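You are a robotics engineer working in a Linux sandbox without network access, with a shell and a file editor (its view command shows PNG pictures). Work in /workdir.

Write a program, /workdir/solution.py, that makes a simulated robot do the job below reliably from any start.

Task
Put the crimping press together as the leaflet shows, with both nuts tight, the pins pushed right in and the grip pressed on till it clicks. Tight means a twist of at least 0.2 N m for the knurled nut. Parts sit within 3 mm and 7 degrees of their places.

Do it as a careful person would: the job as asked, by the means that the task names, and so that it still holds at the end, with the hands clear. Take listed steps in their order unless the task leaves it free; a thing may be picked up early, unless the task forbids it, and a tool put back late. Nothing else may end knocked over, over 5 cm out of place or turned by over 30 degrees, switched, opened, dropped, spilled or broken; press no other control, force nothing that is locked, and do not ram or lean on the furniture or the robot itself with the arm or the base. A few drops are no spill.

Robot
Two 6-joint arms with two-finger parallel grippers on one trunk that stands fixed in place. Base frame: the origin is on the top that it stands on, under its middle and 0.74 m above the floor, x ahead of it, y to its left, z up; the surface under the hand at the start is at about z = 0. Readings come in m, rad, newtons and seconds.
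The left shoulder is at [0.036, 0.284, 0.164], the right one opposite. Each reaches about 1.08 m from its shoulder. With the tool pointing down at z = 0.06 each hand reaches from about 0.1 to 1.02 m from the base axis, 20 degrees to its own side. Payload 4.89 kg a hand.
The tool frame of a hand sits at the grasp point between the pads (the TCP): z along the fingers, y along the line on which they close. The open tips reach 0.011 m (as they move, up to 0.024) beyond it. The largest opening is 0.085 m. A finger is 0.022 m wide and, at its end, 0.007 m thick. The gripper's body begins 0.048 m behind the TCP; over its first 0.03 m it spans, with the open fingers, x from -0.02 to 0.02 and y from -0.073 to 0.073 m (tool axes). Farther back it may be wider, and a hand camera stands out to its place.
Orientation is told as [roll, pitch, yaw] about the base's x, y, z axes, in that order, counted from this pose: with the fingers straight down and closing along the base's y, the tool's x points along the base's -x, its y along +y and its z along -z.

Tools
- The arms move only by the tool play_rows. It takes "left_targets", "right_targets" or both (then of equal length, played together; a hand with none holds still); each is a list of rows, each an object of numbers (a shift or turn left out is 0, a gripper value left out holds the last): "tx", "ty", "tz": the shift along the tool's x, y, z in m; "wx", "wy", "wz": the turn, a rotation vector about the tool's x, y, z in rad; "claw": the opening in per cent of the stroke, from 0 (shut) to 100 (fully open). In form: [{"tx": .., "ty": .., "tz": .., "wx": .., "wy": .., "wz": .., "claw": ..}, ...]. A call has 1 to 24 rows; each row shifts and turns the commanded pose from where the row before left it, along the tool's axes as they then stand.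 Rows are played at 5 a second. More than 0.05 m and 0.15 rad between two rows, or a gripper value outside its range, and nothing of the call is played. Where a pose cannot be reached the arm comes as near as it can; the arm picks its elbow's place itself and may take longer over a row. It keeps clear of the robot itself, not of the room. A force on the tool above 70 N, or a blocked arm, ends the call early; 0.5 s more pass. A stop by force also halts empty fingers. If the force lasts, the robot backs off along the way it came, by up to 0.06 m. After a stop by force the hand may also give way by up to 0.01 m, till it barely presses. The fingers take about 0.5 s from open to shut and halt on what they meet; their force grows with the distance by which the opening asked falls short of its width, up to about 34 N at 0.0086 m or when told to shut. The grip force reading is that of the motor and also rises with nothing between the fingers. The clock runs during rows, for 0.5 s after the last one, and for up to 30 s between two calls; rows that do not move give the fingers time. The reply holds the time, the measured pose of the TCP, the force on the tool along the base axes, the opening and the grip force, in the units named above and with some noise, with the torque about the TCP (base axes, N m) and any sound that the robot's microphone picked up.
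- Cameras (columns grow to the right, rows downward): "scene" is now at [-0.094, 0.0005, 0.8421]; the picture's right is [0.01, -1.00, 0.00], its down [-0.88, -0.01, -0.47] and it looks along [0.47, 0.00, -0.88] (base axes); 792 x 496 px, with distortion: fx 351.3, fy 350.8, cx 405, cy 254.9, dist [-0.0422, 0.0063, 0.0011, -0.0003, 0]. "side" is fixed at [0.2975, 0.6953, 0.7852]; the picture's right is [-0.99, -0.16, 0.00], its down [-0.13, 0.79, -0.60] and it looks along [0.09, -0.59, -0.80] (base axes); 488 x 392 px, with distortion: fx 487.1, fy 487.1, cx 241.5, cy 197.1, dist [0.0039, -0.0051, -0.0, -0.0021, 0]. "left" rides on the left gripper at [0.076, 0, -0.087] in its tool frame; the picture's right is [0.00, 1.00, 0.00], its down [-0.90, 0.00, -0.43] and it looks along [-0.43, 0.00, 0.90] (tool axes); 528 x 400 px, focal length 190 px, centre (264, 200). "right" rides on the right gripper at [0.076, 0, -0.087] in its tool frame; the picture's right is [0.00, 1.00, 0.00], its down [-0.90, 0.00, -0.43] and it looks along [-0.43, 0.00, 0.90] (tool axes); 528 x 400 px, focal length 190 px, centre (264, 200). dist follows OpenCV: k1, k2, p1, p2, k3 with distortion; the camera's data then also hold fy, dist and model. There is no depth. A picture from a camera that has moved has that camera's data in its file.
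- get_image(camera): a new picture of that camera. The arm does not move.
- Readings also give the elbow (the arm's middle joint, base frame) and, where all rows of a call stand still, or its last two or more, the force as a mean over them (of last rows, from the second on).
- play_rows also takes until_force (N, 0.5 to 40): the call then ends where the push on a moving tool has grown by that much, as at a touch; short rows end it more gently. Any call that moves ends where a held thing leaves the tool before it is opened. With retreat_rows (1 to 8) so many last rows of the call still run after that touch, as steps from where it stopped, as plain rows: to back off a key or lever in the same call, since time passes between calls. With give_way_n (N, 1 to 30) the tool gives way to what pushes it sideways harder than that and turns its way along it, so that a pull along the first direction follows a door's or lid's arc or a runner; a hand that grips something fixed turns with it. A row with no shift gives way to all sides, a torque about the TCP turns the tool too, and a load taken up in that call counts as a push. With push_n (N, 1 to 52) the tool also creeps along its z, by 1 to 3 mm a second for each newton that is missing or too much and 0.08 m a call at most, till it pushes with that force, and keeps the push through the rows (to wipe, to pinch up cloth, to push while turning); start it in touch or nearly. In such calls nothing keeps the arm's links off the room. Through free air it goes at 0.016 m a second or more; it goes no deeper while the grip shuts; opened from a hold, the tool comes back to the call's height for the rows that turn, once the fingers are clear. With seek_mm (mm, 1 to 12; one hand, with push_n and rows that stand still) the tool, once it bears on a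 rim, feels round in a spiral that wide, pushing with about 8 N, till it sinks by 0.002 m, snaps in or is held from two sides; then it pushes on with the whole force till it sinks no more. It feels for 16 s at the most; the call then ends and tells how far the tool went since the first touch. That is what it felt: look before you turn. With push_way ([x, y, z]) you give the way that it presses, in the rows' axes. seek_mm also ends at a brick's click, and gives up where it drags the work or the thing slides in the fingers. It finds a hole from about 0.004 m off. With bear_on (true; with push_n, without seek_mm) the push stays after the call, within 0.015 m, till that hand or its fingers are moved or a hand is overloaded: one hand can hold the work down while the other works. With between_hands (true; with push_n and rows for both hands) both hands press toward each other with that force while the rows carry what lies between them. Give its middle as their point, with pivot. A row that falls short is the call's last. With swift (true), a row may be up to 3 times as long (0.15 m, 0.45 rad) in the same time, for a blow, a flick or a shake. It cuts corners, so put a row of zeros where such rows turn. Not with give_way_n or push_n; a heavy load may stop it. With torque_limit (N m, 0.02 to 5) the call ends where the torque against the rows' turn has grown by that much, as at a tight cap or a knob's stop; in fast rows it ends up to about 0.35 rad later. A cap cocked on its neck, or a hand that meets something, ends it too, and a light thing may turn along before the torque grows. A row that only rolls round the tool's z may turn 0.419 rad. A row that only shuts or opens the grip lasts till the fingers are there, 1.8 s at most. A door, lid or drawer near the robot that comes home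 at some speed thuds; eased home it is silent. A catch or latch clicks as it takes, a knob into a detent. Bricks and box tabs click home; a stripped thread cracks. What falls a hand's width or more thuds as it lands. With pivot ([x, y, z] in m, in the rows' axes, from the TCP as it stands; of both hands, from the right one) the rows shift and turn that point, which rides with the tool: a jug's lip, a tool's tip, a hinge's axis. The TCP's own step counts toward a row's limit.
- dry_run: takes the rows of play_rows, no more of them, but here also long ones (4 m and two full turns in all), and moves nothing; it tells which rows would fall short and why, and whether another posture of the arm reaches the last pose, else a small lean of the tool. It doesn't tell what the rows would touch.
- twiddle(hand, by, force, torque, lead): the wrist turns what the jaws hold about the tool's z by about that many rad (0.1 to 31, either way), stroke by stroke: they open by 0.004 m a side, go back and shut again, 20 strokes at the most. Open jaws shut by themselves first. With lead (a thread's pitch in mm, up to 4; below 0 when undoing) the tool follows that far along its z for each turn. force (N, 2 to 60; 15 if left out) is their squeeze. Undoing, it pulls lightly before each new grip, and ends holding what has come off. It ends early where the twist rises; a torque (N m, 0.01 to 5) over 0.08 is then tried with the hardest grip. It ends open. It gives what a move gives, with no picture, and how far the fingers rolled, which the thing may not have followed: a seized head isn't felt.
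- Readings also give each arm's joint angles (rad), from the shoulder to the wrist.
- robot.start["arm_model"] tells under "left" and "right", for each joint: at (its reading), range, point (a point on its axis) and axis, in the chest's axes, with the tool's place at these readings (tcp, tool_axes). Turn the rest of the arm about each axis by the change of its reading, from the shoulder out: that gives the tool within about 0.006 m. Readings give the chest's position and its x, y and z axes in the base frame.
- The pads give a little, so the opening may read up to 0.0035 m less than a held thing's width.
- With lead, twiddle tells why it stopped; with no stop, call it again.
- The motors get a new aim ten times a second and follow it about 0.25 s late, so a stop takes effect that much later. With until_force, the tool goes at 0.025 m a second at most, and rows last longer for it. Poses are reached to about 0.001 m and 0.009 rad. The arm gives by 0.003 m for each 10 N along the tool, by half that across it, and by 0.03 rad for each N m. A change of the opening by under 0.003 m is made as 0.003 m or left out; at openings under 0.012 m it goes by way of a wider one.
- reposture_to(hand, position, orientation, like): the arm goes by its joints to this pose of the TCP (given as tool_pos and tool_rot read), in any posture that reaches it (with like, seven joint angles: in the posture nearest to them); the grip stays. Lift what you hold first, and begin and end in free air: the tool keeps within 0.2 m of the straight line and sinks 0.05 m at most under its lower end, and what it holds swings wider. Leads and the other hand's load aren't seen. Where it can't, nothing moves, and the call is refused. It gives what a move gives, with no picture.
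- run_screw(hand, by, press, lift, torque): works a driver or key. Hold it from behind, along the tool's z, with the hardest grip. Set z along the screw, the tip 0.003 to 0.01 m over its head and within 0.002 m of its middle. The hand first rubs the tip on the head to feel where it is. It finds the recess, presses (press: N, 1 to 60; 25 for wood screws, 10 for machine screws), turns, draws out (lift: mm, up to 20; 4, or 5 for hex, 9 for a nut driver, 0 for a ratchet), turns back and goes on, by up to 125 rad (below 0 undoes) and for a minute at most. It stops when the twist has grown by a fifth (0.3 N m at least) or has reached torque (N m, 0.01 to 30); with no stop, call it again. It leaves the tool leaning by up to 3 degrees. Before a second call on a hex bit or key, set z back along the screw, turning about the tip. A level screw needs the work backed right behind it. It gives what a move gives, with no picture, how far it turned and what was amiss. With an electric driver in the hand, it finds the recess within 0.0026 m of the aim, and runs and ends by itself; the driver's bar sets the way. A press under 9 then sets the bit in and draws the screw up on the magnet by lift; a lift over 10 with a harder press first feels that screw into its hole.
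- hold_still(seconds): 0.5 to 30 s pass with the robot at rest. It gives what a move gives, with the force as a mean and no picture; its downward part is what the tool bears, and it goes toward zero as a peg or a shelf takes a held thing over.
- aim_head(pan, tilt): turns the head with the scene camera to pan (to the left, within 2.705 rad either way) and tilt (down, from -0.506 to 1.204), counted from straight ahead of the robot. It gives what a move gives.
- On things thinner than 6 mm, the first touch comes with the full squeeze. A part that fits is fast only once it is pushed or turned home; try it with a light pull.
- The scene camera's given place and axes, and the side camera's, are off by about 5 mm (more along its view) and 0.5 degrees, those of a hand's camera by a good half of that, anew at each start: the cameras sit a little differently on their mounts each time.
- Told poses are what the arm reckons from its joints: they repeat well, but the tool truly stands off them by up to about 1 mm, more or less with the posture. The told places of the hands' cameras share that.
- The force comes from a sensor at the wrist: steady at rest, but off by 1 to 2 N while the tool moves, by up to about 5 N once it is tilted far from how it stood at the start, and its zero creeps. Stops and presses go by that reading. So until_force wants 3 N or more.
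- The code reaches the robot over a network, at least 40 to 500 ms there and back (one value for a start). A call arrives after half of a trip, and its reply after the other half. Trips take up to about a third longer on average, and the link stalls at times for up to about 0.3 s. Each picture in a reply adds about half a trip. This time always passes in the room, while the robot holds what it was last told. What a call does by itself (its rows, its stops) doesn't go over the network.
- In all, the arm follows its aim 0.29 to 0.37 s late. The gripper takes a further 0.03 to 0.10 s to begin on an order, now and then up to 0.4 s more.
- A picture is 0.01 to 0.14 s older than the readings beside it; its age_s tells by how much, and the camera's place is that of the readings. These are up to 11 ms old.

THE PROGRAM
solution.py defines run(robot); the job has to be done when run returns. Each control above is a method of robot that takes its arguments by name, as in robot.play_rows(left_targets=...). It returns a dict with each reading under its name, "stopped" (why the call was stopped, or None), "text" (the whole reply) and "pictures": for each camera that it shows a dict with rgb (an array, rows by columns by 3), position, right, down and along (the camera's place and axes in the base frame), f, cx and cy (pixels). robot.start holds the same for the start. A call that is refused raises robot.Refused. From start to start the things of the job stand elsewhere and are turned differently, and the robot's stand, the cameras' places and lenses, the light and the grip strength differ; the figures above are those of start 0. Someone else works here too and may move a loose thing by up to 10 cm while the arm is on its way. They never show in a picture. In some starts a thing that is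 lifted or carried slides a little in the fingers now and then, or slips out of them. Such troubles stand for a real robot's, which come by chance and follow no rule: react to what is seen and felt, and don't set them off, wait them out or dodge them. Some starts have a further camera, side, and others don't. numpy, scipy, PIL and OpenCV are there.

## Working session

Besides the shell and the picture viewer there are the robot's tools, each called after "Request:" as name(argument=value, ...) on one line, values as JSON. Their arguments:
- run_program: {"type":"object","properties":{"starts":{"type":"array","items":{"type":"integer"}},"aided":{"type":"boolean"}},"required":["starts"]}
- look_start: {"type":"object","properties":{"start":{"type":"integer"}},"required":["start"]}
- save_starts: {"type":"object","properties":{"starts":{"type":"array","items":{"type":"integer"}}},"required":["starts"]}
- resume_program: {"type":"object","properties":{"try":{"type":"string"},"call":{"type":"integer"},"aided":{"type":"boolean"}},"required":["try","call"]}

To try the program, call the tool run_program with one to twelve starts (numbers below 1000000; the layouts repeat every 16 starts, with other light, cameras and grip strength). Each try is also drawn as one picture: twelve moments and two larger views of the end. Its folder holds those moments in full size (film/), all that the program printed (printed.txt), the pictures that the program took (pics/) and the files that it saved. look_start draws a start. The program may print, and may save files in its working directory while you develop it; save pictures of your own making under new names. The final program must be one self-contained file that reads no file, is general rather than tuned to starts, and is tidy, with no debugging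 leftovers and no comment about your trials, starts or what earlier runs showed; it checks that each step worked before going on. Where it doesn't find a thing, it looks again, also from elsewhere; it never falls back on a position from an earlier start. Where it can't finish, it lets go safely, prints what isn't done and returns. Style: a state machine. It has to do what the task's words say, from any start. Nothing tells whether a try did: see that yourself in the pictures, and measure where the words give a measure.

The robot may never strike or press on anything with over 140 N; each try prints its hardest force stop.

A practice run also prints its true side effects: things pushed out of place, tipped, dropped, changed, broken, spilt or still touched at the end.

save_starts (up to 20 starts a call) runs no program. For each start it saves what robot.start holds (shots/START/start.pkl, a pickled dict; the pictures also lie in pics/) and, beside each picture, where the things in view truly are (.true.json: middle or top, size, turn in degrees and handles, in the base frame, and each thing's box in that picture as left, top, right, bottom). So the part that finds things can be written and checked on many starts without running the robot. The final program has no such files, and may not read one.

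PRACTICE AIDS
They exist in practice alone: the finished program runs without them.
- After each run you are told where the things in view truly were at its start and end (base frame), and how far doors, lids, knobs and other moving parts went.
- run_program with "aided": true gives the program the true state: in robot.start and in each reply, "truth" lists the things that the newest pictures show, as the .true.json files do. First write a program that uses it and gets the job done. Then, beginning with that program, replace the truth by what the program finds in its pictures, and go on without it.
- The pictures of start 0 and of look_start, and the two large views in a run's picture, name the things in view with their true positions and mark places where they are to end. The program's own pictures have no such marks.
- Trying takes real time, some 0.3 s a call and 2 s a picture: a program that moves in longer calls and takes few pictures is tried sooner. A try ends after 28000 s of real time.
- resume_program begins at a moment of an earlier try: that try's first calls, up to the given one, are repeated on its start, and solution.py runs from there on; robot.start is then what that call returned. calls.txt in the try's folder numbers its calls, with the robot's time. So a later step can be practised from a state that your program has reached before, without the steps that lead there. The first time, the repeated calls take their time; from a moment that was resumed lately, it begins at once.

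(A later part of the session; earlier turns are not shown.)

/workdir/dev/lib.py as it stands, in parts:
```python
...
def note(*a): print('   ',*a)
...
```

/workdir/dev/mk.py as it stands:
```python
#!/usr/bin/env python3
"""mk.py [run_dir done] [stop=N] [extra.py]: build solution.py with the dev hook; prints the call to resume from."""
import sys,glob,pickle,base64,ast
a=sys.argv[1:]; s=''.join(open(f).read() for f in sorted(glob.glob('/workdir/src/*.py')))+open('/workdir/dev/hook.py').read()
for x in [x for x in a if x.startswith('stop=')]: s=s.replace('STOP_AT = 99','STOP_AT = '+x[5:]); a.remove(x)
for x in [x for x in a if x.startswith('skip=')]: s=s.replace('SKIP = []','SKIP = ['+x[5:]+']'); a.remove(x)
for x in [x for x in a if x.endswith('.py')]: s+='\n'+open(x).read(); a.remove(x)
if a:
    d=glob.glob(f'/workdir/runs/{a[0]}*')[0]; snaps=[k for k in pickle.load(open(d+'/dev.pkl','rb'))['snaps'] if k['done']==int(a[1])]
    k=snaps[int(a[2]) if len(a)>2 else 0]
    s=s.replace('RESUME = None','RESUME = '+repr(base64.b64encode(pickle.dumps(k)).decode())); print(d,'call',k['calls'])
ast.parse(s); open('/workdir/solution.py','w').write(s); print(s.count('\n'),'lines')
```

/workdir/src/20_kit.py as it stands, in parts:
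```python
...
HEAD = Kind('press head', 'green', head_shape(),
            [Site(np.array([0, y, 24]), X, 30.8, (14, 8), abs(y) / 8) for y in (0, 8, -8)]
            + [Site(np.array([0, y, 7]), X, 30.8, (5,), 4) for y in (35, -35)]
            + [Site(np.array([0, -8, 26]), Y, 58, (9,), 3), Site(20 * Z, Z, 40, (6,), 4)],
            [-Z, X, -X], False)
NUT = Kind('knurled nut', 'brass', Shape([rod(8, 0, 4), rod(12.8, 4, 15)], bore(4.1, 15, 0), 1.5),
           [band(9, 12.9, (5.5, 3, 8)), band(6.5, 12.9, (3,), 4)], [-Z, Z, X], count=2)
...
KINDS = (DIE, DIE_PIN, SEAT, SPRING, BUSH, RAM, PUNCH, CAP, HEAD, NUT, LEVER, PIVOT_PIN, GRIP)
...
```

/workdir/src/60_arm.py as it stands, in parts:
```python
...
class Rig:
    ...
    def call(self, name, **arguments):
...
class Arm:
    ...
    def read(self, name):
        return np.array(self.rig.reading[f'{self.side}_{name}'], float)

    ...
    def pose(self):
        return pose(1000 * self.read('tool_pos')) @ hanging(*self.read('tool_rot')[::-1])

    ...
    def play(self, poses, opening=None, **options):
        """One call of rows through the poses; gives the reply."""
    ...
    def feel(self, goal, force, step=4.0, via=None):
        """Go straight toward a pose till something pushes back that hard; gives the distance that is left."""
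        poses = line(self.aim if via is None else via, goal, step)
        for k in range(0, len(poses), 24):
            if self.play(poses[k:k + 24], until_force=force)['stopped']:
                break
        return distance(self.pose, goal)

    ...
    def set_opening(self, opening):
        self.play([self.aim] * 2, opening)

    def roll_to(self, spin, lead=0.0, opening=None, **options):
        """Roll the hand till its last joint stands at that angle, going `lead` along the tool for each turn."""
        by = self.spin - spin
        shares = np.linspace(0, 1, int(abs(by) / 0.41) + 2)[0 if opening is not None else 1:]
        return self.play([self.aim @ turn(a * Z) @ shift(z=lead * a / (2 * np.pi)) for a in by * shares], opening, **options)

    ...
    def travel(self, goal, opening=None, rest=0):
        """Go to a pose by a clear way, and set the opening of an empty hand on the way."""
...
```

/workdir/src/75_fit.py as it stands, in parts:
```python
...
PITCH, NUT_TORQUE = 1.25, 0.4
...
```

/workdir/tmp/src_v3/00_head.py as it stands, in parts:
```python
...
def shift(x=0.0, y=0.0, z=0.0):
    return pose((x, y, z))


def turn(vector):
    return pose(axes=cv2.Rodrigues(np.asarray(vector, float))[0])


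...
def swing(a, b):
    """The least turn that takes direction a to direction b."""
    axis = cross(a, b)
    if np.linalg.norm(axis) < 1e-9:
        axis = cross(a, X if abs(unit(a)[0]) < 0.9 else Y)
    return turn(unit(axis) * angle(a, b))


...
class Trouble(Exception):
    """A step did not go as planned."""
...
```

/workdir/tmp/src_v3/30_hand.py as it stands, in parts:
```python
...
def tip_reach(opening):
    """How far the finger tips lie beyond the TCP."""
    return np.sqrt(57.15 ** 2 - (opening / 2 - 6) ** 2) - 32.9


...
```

View /workdir/runs/018_start9/film.png

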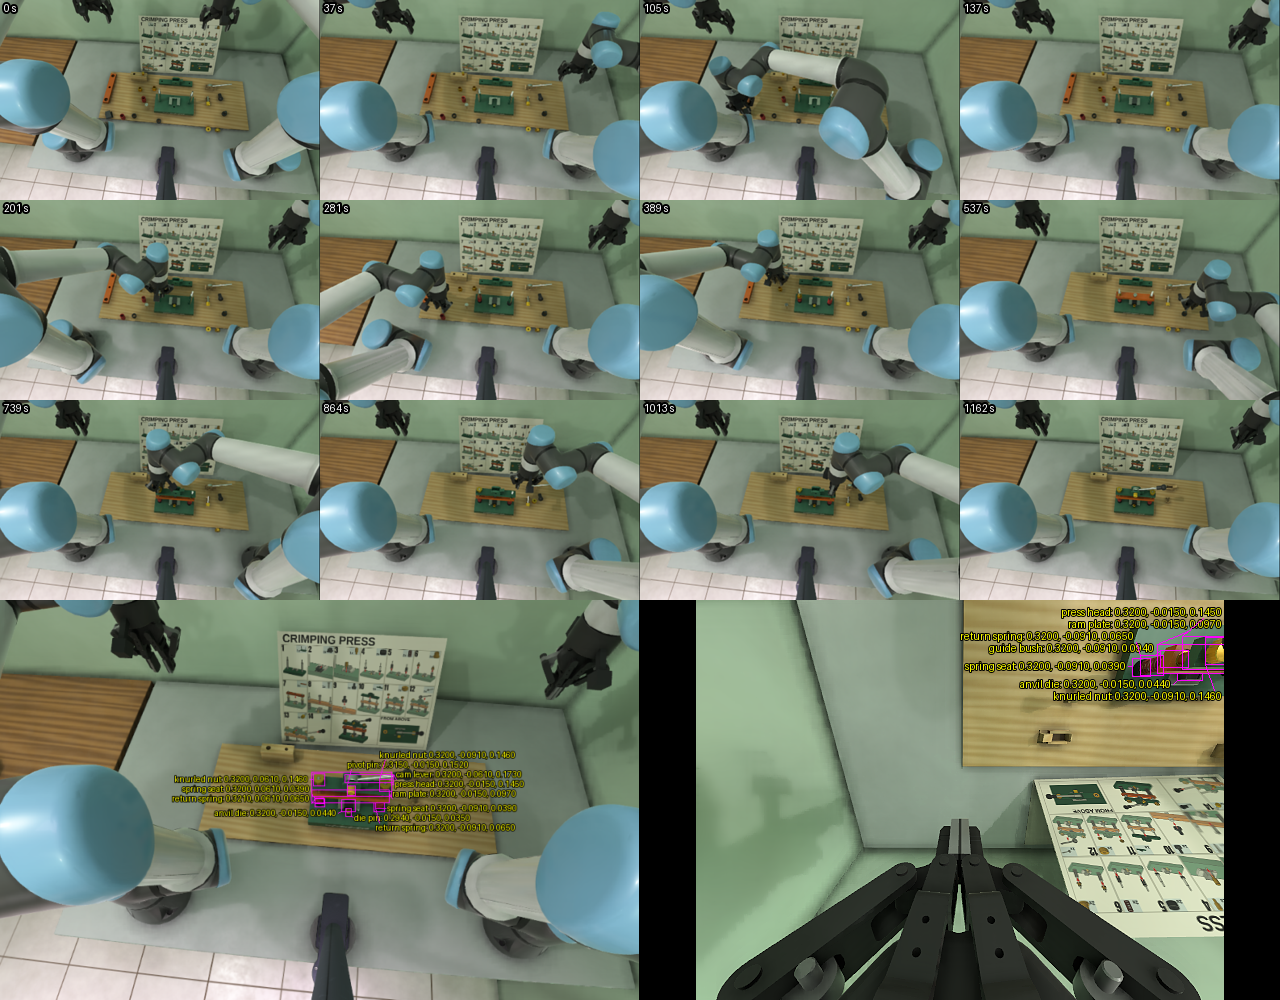

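```bash
cd /workdir && for s in 0 1 6 7 9 13; do echo "== $s"; grep -E "stroke|\] on|undo|twiddle" runs/018_start$s/printed.txt | cut -c1-420; done
```

```text
== 0
  [306 613s] stroke 6 <[-0.    0.12 -0.76] [   3    1 -401]> 25.2 [-0.3 -1.1 -0.5] [ 0.13 -0.06 -0.24] -0.489 33.7 
  [320 630s] on [0.36, 0.28, 0.22, 0.23, 0.22, 0.13, 0.1, -0.02, 0.15, 0.29, 0.35, 0.32]
  [334 646s] undo [-0.28, -0.23, -0.23, -0.12, -0.15, -0.07, -0.08, -0.08, -0.07, -0.05, -0.03, -0.04]
  [350 664s] on again [0.07, 0.08, 0.1, 0.09, 0.14, 0.16, 0.2, 0.22, 0.35, 0.37, 0.25, 0.25, 0.22, 0.15]
  [352 679s] twiddle <[-0.    0.42 -0.86] [   6    5 -806]> ['clock: 679.0', 'fingers rolled: 0.14', 'strokes: 2', 'stopped: the twist at the wrist rose to the torque asked for']
  [394 775s] stroke 6 <[-0.11 -0.05 -0.46] [  5  -2 -38]> 25.2 [-0.6  0.5 -1.7] [ 0.01 -0.13 -0.27] -0.642 33.1 
  [408 792s] on [0.05, 0.18, 0.29, 0.28, 0.31, 0.2, 0.19, 0.19, 0.12, 0.05, 0.07, 0.23]
== 1
  [312 672s] stroke 6 <[-0.32  0.33 -0.46] [   2    2 -453]> 25.1 [1.6 1.8 0.6] [ 0.08  0.04 -0.18] -0.309 32.9 
  [326 690s] on [0.22, 0.19, 0.18, 0.13, 0.11, 0.25, 0.27, 0.4, 0.39, 0.28, 0.3, 0.24]
  [340 709s] undo [-0.21, -0.17, -0.31, -0.24, -0.22, -0.19, -0.05, -0.05, -0.1, -0.03, -0.07, -0.05]
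  [356 730s] on again [0.06, 0.1, 0.11, 0.18, 0.17, 0.21, 0.32, 0.25, 0.32, 0.33, 0.21, 0.23, 0.2, 0.14]
  [358 745s] twiddle <[ 0.08  0.13 -0.26] [   2   -1 -784]> ['clock: 744.7', 'fingers rolled: 0.0', 'strokes: 2', 'stopped: the twist at the wrist rose to the torque asked for']
  [401 848s] stroke 6 <[-0.08  0.31 -0.33] [  -3   -2 -138]> 25.1 [-1.4 -0.3  0.8] [ 0.02 -0.03 -0.19] -0.325 32.8 
  [415 866s] on [0.27, 0.22, 0.15, 0.14, 0.15, 0.27, 0.21, 0.36, 0.35, 0.26, 0.22, 0.19]
== 6
  [321 685s] stroke 6 <[ 0.08  0.16 -0.1 ] [   5   -3 -205]> 25.2 [ 0.5  0.6 -0.3] [ 0.01  0.06 -0.31] -0.55 23.6 
  [335 704s] on [0.18, 0.26, 0.17, 0.16, 0.15, 0.12, 0.09, 0.01, 0.08, 0.18, 0.23, 0.18]
  [349 722s] undo [-0.15, -0.17, -0.19, -0.18, -0.14, -0.13, -0.13, -0.12, -0.07, -0.07, -0.06, -0.09]
  [365 743s] on again [0.26, 0.22, 0.15, 0.18, 0.15, 0.07, 0.06, -0.02, 0.14, 0.25, 0.24, 0.21, 0.15, 0.1]
  [367 759s] twiddle <[ 0.08  0.56 -0.3 ] [   4    1 -610]> ['clock: 759.2', 'fingers rolled: 0.017', 'strokes: 2', 'stopped: the twist at the wrist rose to the torque asked for']
  [432 911s] stroke 6 <[0.73 0.   0.57] [   2    4 1574]> 25.2 [ 1.4 -0.5  0. ] [ 0.09  0.18 -0.2 ] -0.286 23.7 
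  [446 930s] on [0.08, 0.06, -0.01, 0.11, 0.19, 0.19, 0.2, 0.16, 0.13, 0.12, 0.07, 0.0]
== 7
  [300 656s] stroke 6 <[-0.16  0.34 -0.21] [   2   -5 -138]> 25.1 [0.1 0.4 0.7] [ 0.05  0.01 -0.24] -0.623 25.9 
  [314 675s] on [0.12, 0.2, 0.17, 0.2, 0.19, 0.14, 0.12, 0.09, 0.03, 0.04, 0.14, 0.18]
  [328 693s] undo [-0.15, -0.13, -0.12, -0.13, -0.1, -0.09, -0.07, 0.0, -0.1, -0.11, -0.13, -0.15]
  [344 714s] on again [0.18, 0.21, 0.27, 0.21, 0.21, 0.17, 0.1, 0.06, 0.05, 0.03, 0.14, 0.18, 0.22, 0.12]
  [346 729s] twiddle <[-0.36  0.94 -0.31] [   2   -6 -536]> ['clock: 729.2', 'fingers rolled: 0.349', 'strokes: 2', 'stopped: the twist at the wrist rose to the torque asked for']
  [388 831s] stroke 6 <[-0.22 -0.11 -0.  ] [  0  -2 -78]> 25.1 [ 0.1 -0.1  0.3] [ 0.06  0.04 -0.2 ] -0.389 25.8 
  [402 850s] on [0.17, 0.12, 0.12, 0.07, -0.01, 0.09, 0.18, 0.28, 0.15, 0.18, 0.15, 0.11]
== 9
  [315 715s] stroke 6 <[ 0.36  0.2  -0.54] [  -2    2 -402]> 25.2 [0.3 1.  0.5] [ 0.02  0.04 -0.22] -0.421 28.3 
  [329 736s] on [0.2, 0.17, 0.16, 0.12, 0.07, 0.01, 0.14, 0.24, 0.28, 0.24, 0.16, 0.2]
  [343 756s] undo [-0.05, -0.17, -0.19, -0.21, -0.14, -0.16, -0.11, -0.09, -0.06, -0.07, -0.05, -0.04]
  [359 780s] on again [0.07, 0.09, 0.11, 0.15, 0.13, 0.15, 0.26, 0.23, 0.24, 0.24, 0.22, 0.15, 0.1, 0.09]
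  [361 796s] twiddle <[-0.24  0.5  -0.14] [  -4   -4 -843]> ['clock: 796.4', 'fingers rolled: 0.122', 'strokes: 2', 'stopped: the twist at the wrist rose to the torque asked for']
  [444 1000s] stroke 6 <[0.03 0.3  0.02] [   1    3 1063]> 25.2 [0.2 0.  0.1] [ 0.    0.   -0.24] -0.243 29.1 
  [458 1021s] on [0.11, 0.06, 0.02, 0.17, 0.26, 0.28, 0.18, 0.15, 0.18, 0.13, 0.06, -0.03]
== 13
  [304 611s] stroke 6 <[ 0.18  0.44 -0.58] [   1   -4 -422]> 25.2 [0.7 0.  0.7] [ 0.13  0.04 -0.17] -0.337 23.3 
  [318 628s] on [0.2, 0.16, 0.13, 0.09, 0.12, 0.16, 0.28, 0.3, 0.26, 0.23, 0.22, 0.16]
  [332 644s] undo [-0.06, -0.1, -0.15, -0.14, -0.14, -0.1, -0.15, -0.11, -0.08, -0.06, -0.05, -0.05]
  [348 664s] on again [0.09, 0.13, 0.15, 0.15, 0.2, 0.24, 0.28, 0.27, 0.25, 0.23, 0.16, 0.15, 0.16, 0.02]
  [350 678s] twiddle <[ 0.38  0.44 -0.38] [  -1   -2 -804]> ['clock: 678.5', 'fingers rolled: 0.0', 'strokes: 2', 'stopped: the twist at the wrist rose to the torque asked for']
  [399 794s] stroke 6 <[-0.74  0.41  0.04] [   4   -5 -480]> 25.5 [0.4 0.5 0.4] [-0.08  0.09 -0.02] -0.775 23.6 
  [413 811s] on [0.09, 0.04, 0.15, 0.29, 0.25, 0.19, 0.21, 0.11, 0.16, 0.1, 0.08, 0.14]
```

```bash
cd /workdir && python3 - <<'EOF'
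import pickle
exec(open('dev/lib.py').read())
d=pickle.load(open('runs/018_start6/dev.pkl','rb'))
L=d['looks'][-1]['truth']
L=L['things'] if isinstance(L,dict) else L
for t in L:
    if 'nut' in t['name'] or 'pin' in t['name']: print(t)
for c in d['log']:
    if c[0] in (320,321,322): print(c[0],c[1],c[2],c[3][:900])
EOF
cat src/60_arm.py
```

```text
{'name': 'die pin', 'centre': [0.294, -0.065, 0.035], 'size': [0.014, 0.014, 0.032], 'yaw': -59.0, 'tilt': 0, 'foot_top_z': [0.019, 0.051]}
{'name': 'crimping punch', 'centre': [0.32, -0.064, 0.089], 'size': [0.018, 0.018, 0.05], 'yaw': -41.0, 'tilt': 0, 'foot_top_z': [0.065, 0.114]}
{'name': 'pivot pin', 'centre': [0.314, -0.064, 0.152], 'size': [0.018, 0.018, 0.052], 'yaw': -90.0, 'tilt': 92, 'foot_top_z': [0.141, 0.163]}
{'name': 'knurled nut', 'centre': [0.32, -0.141, 0.146], 'size': [0.026, 0.026, 0.015], 'yaw': -66.0, 'tilt': 0, 'foot_top_z': [0.139, 0.154]}
{'name': 'knurled nut', 'centre': [0.32, 0.011, 0.146], 'size': [0.026, 0.026, 0.015], 'yaw': -66.0, 'tilt': 0, 'foot_top_z': [0.139, 0.154]}
320 play_rows {} clock: 682.3
left_tool_pos: [0.4609, 0.3982, 0.3403]
left_tool_rot: [0.0, -0.002, -0.005]
left_wrist_force: [0.8, -0.8, 0.5]
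left_mean force: [0.92, -0.89, 0.56]
left_wrist_torque: [0.11, 0.12, 0.01]
left_opening: 0.0248
left_grasp_force: 0.1
left_joint angles: [-0.286, -0.271, 0.0, 1.819, 1.55, 1.571, -0.291]
left_elbow: [-0.0471, 0.3811, 0.5741]
right_tool_pos: [0.3209, 0.0113, 0.1706]
right_tool_rot: [0.002, 0.0, -2.62]
right_wrist_force: [0.4, -0.1, 0.0]
right_mean force: [0.23, -0.18, 0.25]
right_wrist_torque: [-0.01, 0.08, -0.04]
right_opening: 0.0252
right_grasp_force: 24.0
right_joint angles: [0.759, 0.084, 0.0, 1.95, 2.033, 1.573, -2.904]
right_elbow: [0.081, -0.3899, 0.5881]
right joints allow a turn about the tool's z of: [5.934, 0.0]
chest position: [-0.0, -0.0001, 0.1642]
chest axes: [[1.0, 0.0, 0.0], [0.0, 1.0, 0.0], [0.0, 0.0, 1.0]]
head pan, tilt: [-0.131, 1.107]
321 play_rows {'torque_limit': 0.15} clock: 685.1
left_tool_pos: [0.4609, 0.3982, 0.3403]
left_tool_rot: [0.0, -0.002, -0.005]
left_wrist_force: [0.9, -0.8, 0.6]
left_wrist_torque: [0.11, 0.12, -0.01]
left_opening: 0.0248
left_grasp_force: 0.0
left_joint angles: [-0.286, -0.271, 0.0, 1.819, 1.55, 1.571, -0.291]
left_elbow: [-0.0471, 0.3811, 0.5741]
right_tool_pos: [0.321, 0.0111, 0.1696]
right_tool_rot: [-0.005, -0.002, 0.209]
right_wrist_force: [0.5, 0.6, -0.3]
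right_wrist_torque: [0.01, 0.06, -0.31]
right_opening: 0.0252
right_grasp_force: 23.6
right_joint angles: [0.761, 0.086, 0.0, 1.95, 2.035, 1.576, 0.55]
right_elbow: [0.081, -0.3899, 0.5881]
right joints allow a turn about the tool's z of: [2.443, -3.491]
chest position: [-0.0, -0.0001, 0.1642]
chest axes: [[1.0, 0.0, 0.0], [0.0, 1.0, 0.0], [0.0, 0.0, 1.0]]
head pan, tilt: [-0.131, 1.107]
stopped in row 11 (right hand): the torque grew by the amount asked; the comman
322 play_rows {} clock: 687.1
left_tool_pos: [0.4609, 0.3983, 0.3403]
left_tool_rot: [0.0, -0.002, -0.005]
left_wrist_force: [0.9, -1.0, 0.7]
left_wrist_torque: [0.14, 0.11, 0.01]
left_opening: 0.0248
left_grasp_force: 0.1
left_joint angles: [-0.286, -0.271, 0.0, 1.819, 1.55, 1.571, -0.291]
left_elbow: [-0.0471, 0.3811, 0.5741]
right_tool_pos: [0.3208, 0.0112, 0.1695]
right_tool_rot: [0.0, 0.005, 1.78]
right_wrist_force: [0.8, -0.1, -0.2]
right_wrist_torque: [0.0, 0.1, -0.02]
right_opening: 0.0343
right_grasp_force: 0.0
right_joint angles: [0.761, 0.086, 0.0, 1.95, 2.032, 1.576, -1.019]
right_elbow: [0.0819, -0.39, 0.587]
right joints allow a turn about the tool's z of: [4.014, -1.92]
chest position: [-0.0, -0.0001, 0.1642]
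chest axes: [[1.0, 0.0, 0.0], [0.0, 1.0, 0.0], [0.0, 0.0, 1.0]]
head pan, tilt: [-0.131, 1.107]


# ---------------------------------------------------------------- arms

class Rig:
    """The robot, with its newest readings."""

    def __init__(self, robot):
        self.robot, self.reading = robot, robot.start
        self.world, self.heard = None, ''
        self.arms = [Arm(self, side) for side in ('left', 'right')]
        self.arms[0].other, self.arms[1].other = self.arms[::-1]

    def call(self, name, **arguments):
        try:
            reply = getattr(self.robot, name)(**arguments)
        except self.robot.Refused as refusal:
            raise Trouble(f'{name} was refused: {refusal}')
        if 'left_tool_pos' in reply:
            self.reading = reply
        self.heard += ' '.join(re.findall('heard:.*', reply['text']))
        return reply

    def lift_bars(self):
        """Allow the poses again that the arms have been kept from."""
        for arm in self.arms:
            arm.barred = []


class Arm:
    """One arm with its hand and camera."""

    MARGIN, CRUISE = 10.0, 66.0

    def __init__(self, rig, side):
        self.rig, self.side, self.other = rig, side, None
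        self.linkage = Linkage(rig.reading['arm_model'][side], 1000 * np.array(rig.reading['chest position']))
        self.aim = self.pose
        self.parking = pose(self.linkage.foot * (1, 0.95, 0) + (400, 0, 340)) @ hanging()
        self.mount = Estimate(CAMERA, (3, 3, 3, 0.006, 0.006, 0.006))
        self.held, self.held_at, self.held_width = None, None, 0.0
        self.barred = []

    def read(self, name):
        return np.array(self.rig.reading[f'{self.side}_{name}'], float)

    @property
    def pose(self):
        return pose(1000 * self.read('tool_pos')) @ hanging(*self.read('tool_rot')[::-1])

    @property
    def spin(self):
        """The angle of the last joint, counted against the clock as seen from behind the hand."""
        return float(self.read('joint angles')[-1]) * self.linkage.spin_sign

    @property
    def opening(self):
        return 1000 * float(self.read('opening'))

    # ------------------------------------------------------------ what the hand holds

    def take(self, thing, held_at):
        self.held, self.held_at, self.held_width = thing, held_at, self.opening
        self.rig.world.in_hand = [thing]

    def let_go(self):
        """Strike the held thing off, and give it."""
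        thing, self.held, self.rig.world.in_hand = self.held, None, []
        return thing

    @property
    def hold(self):
        return Hold(0.0, inverse(self.held_at), self.held_width)

    @property
    def has_slipped(self):
        return self.held is not None and self.opening < self.held_width - 2.5

    @property
    def screen(self):
        """The hand and wrist, as bodies that may stand in another camera's way."""
        return [(hand_shape(round(self.opening)), self.pose), (WRIST, self.pose)]

    # ------------------------------------------------------------ playing rows

    def rows(self, poses):
        steps = [inverse(A) @ B for A, B in zip([self.aim] + poses, poses)]
        return [dict(zip(('tx', 'ty', 'tz', 'wx', 'wy', 'wz'), np.r_[S[:3, 3] / 1000, turn_of(S)].round(6).tolist()))
                for S in steps]

    def play(self, poses, opening=None, **options):
        """One call of rows through the poses; gives the reply."""
        rows = self.rows(poses)
        if opening is not None:
            rows[0]['claw'] = float(np.clip(100 * opening / STROKE, 0, 100))
        reply = self.rig.call('play_rows', **{f'{self.side}_targets': rows}, **options)
        self.aim = self.aim_after(reply['stopped'], [self.aim] + poses)
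        if self.has_slipped:
            raise Trouble(f'the {self.held.kind.name} slipped from the fingers')
        if 'out of reach' in reply['text'] and not reply['stopped']:
            self.barred.append(self.aim)
            self.aim = self.pose
            if distance(self.aim, poses[-1]) > 2 or twist(self.aim, poses[-1]) > 0.03:
                raise OutOfReach(f'the {self.side} arm fell short')
        return reply

    def aim_after(self, stopped, poses):
        """The commanded pose after a call that began at the first of the poses."""
        if not stopped:
            return poses[-1]
        row = re.search(r"row (\d+).*lies on the row's line", stopped)
        A, B = poses[min(int(row[1]), len(poses) - 1) - 1:][:2] if row else (self.pose, self.pose)
        if distance(A, B) < 0.2:
            return self.pose
        way = unit((B - A)[:3, 3])
        return pose(way * (way @ (self.pose - A)[:3, 3])) @ A

    def follow(self, poses, opening=None, rest=0):
        """Go through the poses in free air."""
        poses = poses + poses[-1:] * rest
        for k in range(0, len(poses), 24):
            stopped = self.play(poses[k:k + 24], None if k else opening)['stopped']
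            if stopped or distance(self.pose, self.aim) > 5 or twist(self.pose, self.aim) > 0.04:
                self.play(line(self.aim, self.pose)[:24])
                raise Trouble(f'the {self.side} hand did not get through: {stopped or "it is off its way"}')

    def move(self, goal, step=46.0, **more):
        self.follow(line(self.aim, goal, step), **more)

    def feel(self, goal, force, step=4.0, via=None):
        """Go straight toward a pose till something pushes back that hard; gives the distance that is left."""
        poses = line(self.aim if via is None else via, goal, step)
        for k in range(0, len(poses), 24):
            if self.play(poses[k:k + 24], until_force=force)['stopped']:
                break
        return distance(self.pose, goal)

    def seek(self, way, force, width=4):
        """Feel round for a hole while pushing along a way."""
        self.play([self.aim] * 2, push_n=force, seek_mm=width, push_way=(way @ self.aim[:3, :3]).round(4).tolist())
        self.aim = self.pose

    def set_opening(self, opening):
        self.play([self.aim] * 2, opening)

    def roll_to(self, spin, lead=0.0, opening=None, **options):
        """Roll the hand till its last joint stands at that angle, going `lead` along the tool for each turn."""
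        by = self.spin - spin
        shares = np.linspace(0, 1, int(abs(by) / 0.41) + 2)[0 if opening is not None else 1:]
        return self.play([self.aim @ turn(a * Z) @ shift(z=lead * a / (2 * np.pi)) for a in by * shares], opening, **options)

    def look(self):
        shot = self.rig.call('get_image', camera=self.side)['pictures'][self.side]
        self.aim = self.pose
        return Picture(shot, self.pose, self.mount, self.opening)

    # ------------------------------------------------------------ keeping clear

    def body(self, T=None):
        """Balls that fill the arm's root, its forearm, and its wrist and hand; None if T is out of reach."""
        posture = self.linkage.solve(self.pose if T is None else T, strict=T is not None)
        T = self.pose if T is None else T
        if posture is None:
            return None
        root, fore, wrist = self.linkage.links(T, posture)
        return root, fore, np.vstack([wrist, placed(T, ROUGH_HAND)])

    def parked_balls(self):
        return np.vstack(self.body(self.parking))

    def neighbours(self, parked=False):
        """Balls that fill the head's pole, and the other arm with its load."""
        other = self.other
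        if parked and not other.held:
            return np.vstack([POLE_BALLS, other.parked_balls])
        load = [placed(other.pose @ other.held_at, other.held.shape.skin[::20]) + (0, 0, 0, 12)] if other.held else []
        return np.vstack([POLE_BALLS, *(other.body() or ()), *load])

    def arm_gaps(self, T, neighbours):
        """Clearance of the arm from the room, and of arm and hand from the robot itself."""
        body = self.body(T)
        if body is None:
            return -99.0, -99.0
        root, fore, end = body
        wrist, hand = np.split(end, [-len(ROUGH_HAND)])
        own = min(gap_between(wrist, root) - 30, gap_between(hand, np.vstack([root, fore])) - 22,
                  gap_between(np.vstack([fore, end]), neighbours) - 5)
        return self.rig.world.gap(np.vstack([fore, wrist])), own

    def hand_and_load(self, T, opening):
        load = [placed(self.held_at, self.held.shape.skin[::2])] if self.held else []
        return placed(T, np.vstack([hand_balls(round(opening)), *load]))

    def hand_gap(self, T, opening, skip=(), least=30.0):
        return self.rig.world.gap(self.hand_and_load(T, opening), skip, least)

    def lowest(self, T):
        balls = self.hand_and_load(T, self.opening)
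        return (balls[:, 2] - balls[:, 3]).min()

    def is_clear(self, start, poses, opening, margin, ends):
        """Whether a way keeps its margin; near each of the ends, (pose, gap), it may keep less."""
        neighbours = self.neighbours()
        cramped = np.clip(min(self.arm_gaps(start, neighbours)) - 1, -20, self.MARGIN)

        def spare(T):
            need = min([margin] + [gap - 0.7 + 0.1 * max(distance(T, end) - 30, 0) for end, gap in ends])
            return self.hand_gap(T, opening, least=margin + 45) - need

        for A, B in zip([start] + poses, poses):
            left = spare(B)
            if left < 0 or min(self.arm_gaps(B, neighbours)) < cramped:
                return False
            if left < distance(A, B) + 130 * twist(A, B) and min(map(spare, line(A, B, max(left, 10)))) < 0:
                return False
        return True

    def legs(self, stops, opening, margin, ends):
        """The poses of a way through the stops, with a pause at each; None if it is not clear."""
        poses = []
        for A, B in zip(stops, stops[1:]):
            if distance(A, B) + 100 * twist(A, B) > 0.01:
                leg = line(A, B) if twist(A, B) < 0.2 and distance(A, B) < 250 else self.linkage.sweep(A, B)
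                if leg is None or not self.is_clear(A, leg, opening, margin, ends):
                    return None
                poses += poses[-1:] + leg
        return poses or stops[-1:]

    def detours(self, start, goal, is_open):
        """Lists of corners between start and goal, the lowest and simplest first."""
        def over(A, B):
            for height in np.arange(min(A[2, 3], B[2, 3]), 420, 25):
                corners = [shift(z=max(height - T[2, 3], 0)) @ T for T in (A, B)]
                if distance(A, B) < 40 or min(map(self.lowest, corners)) > self.CRUISE:
                    yield corners

        def way_out(T):
            asides = [T, T @ shift(z=-50)] + [pose(d * turn(a * DEG * Z)[:3, 0]) @ T for d in (30, 70) for a in range(0, 360, 45)]
            return next((A for A in asides if is_open([T, A, shift(z=max(300 - A[2, 3], 0)) @ A])), T)

        yield from over(start, goal)
        A, B = way_out(start), way_out(goal)
        if A is not start or B is not goal:
            yield from ([A, *corners, B] for corners in over(A, B))
        bearing = unit((start[:3, 3] + goal[:3, 3] - 2 * self.linkage.foot) * (1, 1, 0))
        for height, out in itertools.product((280, 380), (380, 500)):
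            hub = pose(self.linkage.foot + out * bearing + height * Z) @ hanging(heading(bearing))
            yield from ([hub], [start @ shift(z=-50), hub, goal @ shift(z=-50)], [A, shift(z=100) @ A, hub, shift(z=100) @ B, B])

    def route(self, start, goal, opening):
        """A clear way from start to goal, or None."""
        ends = [(T, self.hand_gap(T, opening)) for T in (start, goal)]
        if ends[1][1] < 0.5 or min(self.arm_gaps(goal, self.neighbours())) < self.MARGIN:
            return None
        for margin in (14.0, 5.0):
            walk = functools.partial(self.legs, opening=opening, margin=margin, ends=ends)
            for corners in self.detours(start, goal, walk):
                poses = walk([start, *corners, goal])
                if poses:
                    return poses
        return None

    def travel(self, goal, opening=None, rest=0):
        """Go to a pose by a clear way, and set the opening of an empty hand on the way."""
        if opening and opening < self.opening - 25:
            self.set_opening(opening)
        poses = self.route(self.aim, goal, max(self.opening, opening or 0))
        if poses is None:
            raise Trouble(f'no clear way for the {self.side} hand')
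        self.follow(poses, opening, rest)

    def come_clear(self):
        """Draw an empty hand back from what it is near, and its last joint from the end of its range."""
        if self.hand_gap(self.aim, self.opening) < 15:
            self.feel(self.aim @ shift(z=-50), 15.0, 5.0)
        if abs(self.spin) > 2.95:
            self.roll_to(2.8 * np.sign(self.spin))

    def park(self):
        if distance(self.aim, self.parking) + 100 * twist(self.aim, self.parking) > 20:
            self.travel(self.parking)
```

```bash
cd /workdir && cat > dev/e10.py <<'EOF'
SKIP = [k for k in KINDS if k not in (HEAD, NUT)]
_nuts = []
def _yaw(arm, place):
    r = arm.rig.call('get_image', camera=arm.side)
    tr = r['truth']; tr = tr['things'] if isinstance(tr, dict) else tr
    t = [t for t in tr if t['name'] == 'knurled nut' and np.linalg.norm(1000 * np.array(t['centre']) - place) < 25]
    return t[0]['yaw'] if t else None
def _tq(arm, n=3):
    v = []
    for _ in range(n):
        arm.play([arm.aim]); v.append(float(arm.read('wrist_torque')[2]))
    return round(float(np.mean(v)), 3)
def _regrip(arm, spin):
    arm.roll_to(spin, 0, 35.0); arm.set_opening(0)
def _slow(arm, by, step):
    n = int(round(abs(by) / step)); poses = [arm.aim @ turn(by * (k + 1) / n * Z) for k in range(n)]
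    for k in range(0, n, 24): arm.play(poses[k:k + 24])
def screw_down(arm, place):
    over = pose(place + (6.5 + tip_reach(26)) * Z, (swing(arm.aim[:3, 2], -Z) @ arm.aim)[:3, :3])
    arm.travel(shift(z=30) @ over, 35.0)
    if arm.feel(over, 4.0, 5.0) > 2:
        raise Trouble('the fingers met something over the nut')
    spin = arm.spin
    for _ in range(10):
        arm.roll_to(2.9, PITCH, 35.0)
        arm.set_opening(0)
        if abs(arm.opening - 26) > 2.5:
            raise Trouble('the fingers missed the nut')
        reply = arm.roll_to(-2.9, PITCH, torque_limit=0.15)
        if reply['stopped']:
            break
    note('N stroke', _, arm.spin, arm.read('wrist_torque')[2], arm.read('grasp_force'), _yaw(arm, place))
    _nuts.append(1)
    arm.set_opening(35.0); note('N open', _yaw(arm, place), 'zero', _tq(arm, 4))
    if len(_nuts) == 1:
        _regrip(arm, 0.0); _slow(arm, -1.0, 0.05); arm.set_opening(35.0)
        _regrip(arm, 2.0); out = []
        for k in range(24):
            _slow(arm, 0.08, 0.04); out.append((_tq(arm), _yaw(arm, place)))
        note('N ramp', out)
        arm.set_opening(35.0); note('N open', _yaw(arm, place))
    for name, by, step in (('fast', 2.2, 0.1), ('slow', 1.2, 0.05), ('slow', 1.2, 0.05), ('slower', 1.2, 0.025)):
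        _regrip(arm, 2.0); _slow(arm, by, step); arm.set_opening(35.0); note('N', name, _yaw(arm, place), arm.rig.heard)
    for tq in (0.25, 0.4):
        arm.roll_to(0.0)
        reply = arm.rig.call('twiddle', hand=arm.side, by=3.0, force=60, torque=tq, lead=PITCH)
        arm.aim = arm.pose
        note('N twiddle', tq, _yaw(arm, place), [l for l in reply['text'].split('\n') if not l.startswith(('left', 'right', 'chest', 'head'))])
    arm.set_opening(35.0)
    arm.roll_to(spin)
EOF
grep -n "^HEAD\|^NUT\|^KINDS\|HEAD =" src/20_kit.py; python3 dev/mk.py dev/e10.py
```

```text
101:HEAD = Kind('press head', 'green', head_shape(),
106:NUT = Kind('knurled nut', 'brass', Shape([rod(8, 0, 4), rod(12.8, 4, 15)], bore(4.1, 15, 0), 1.5),
120:KINDS = (DIE, DIE_PIN, SEAT, SPRING, BUSH, RAM, PUNCH, CAP, HEAD, NUT, LEVER, PIVOT_PIN, GRIP)
2299 lines
```

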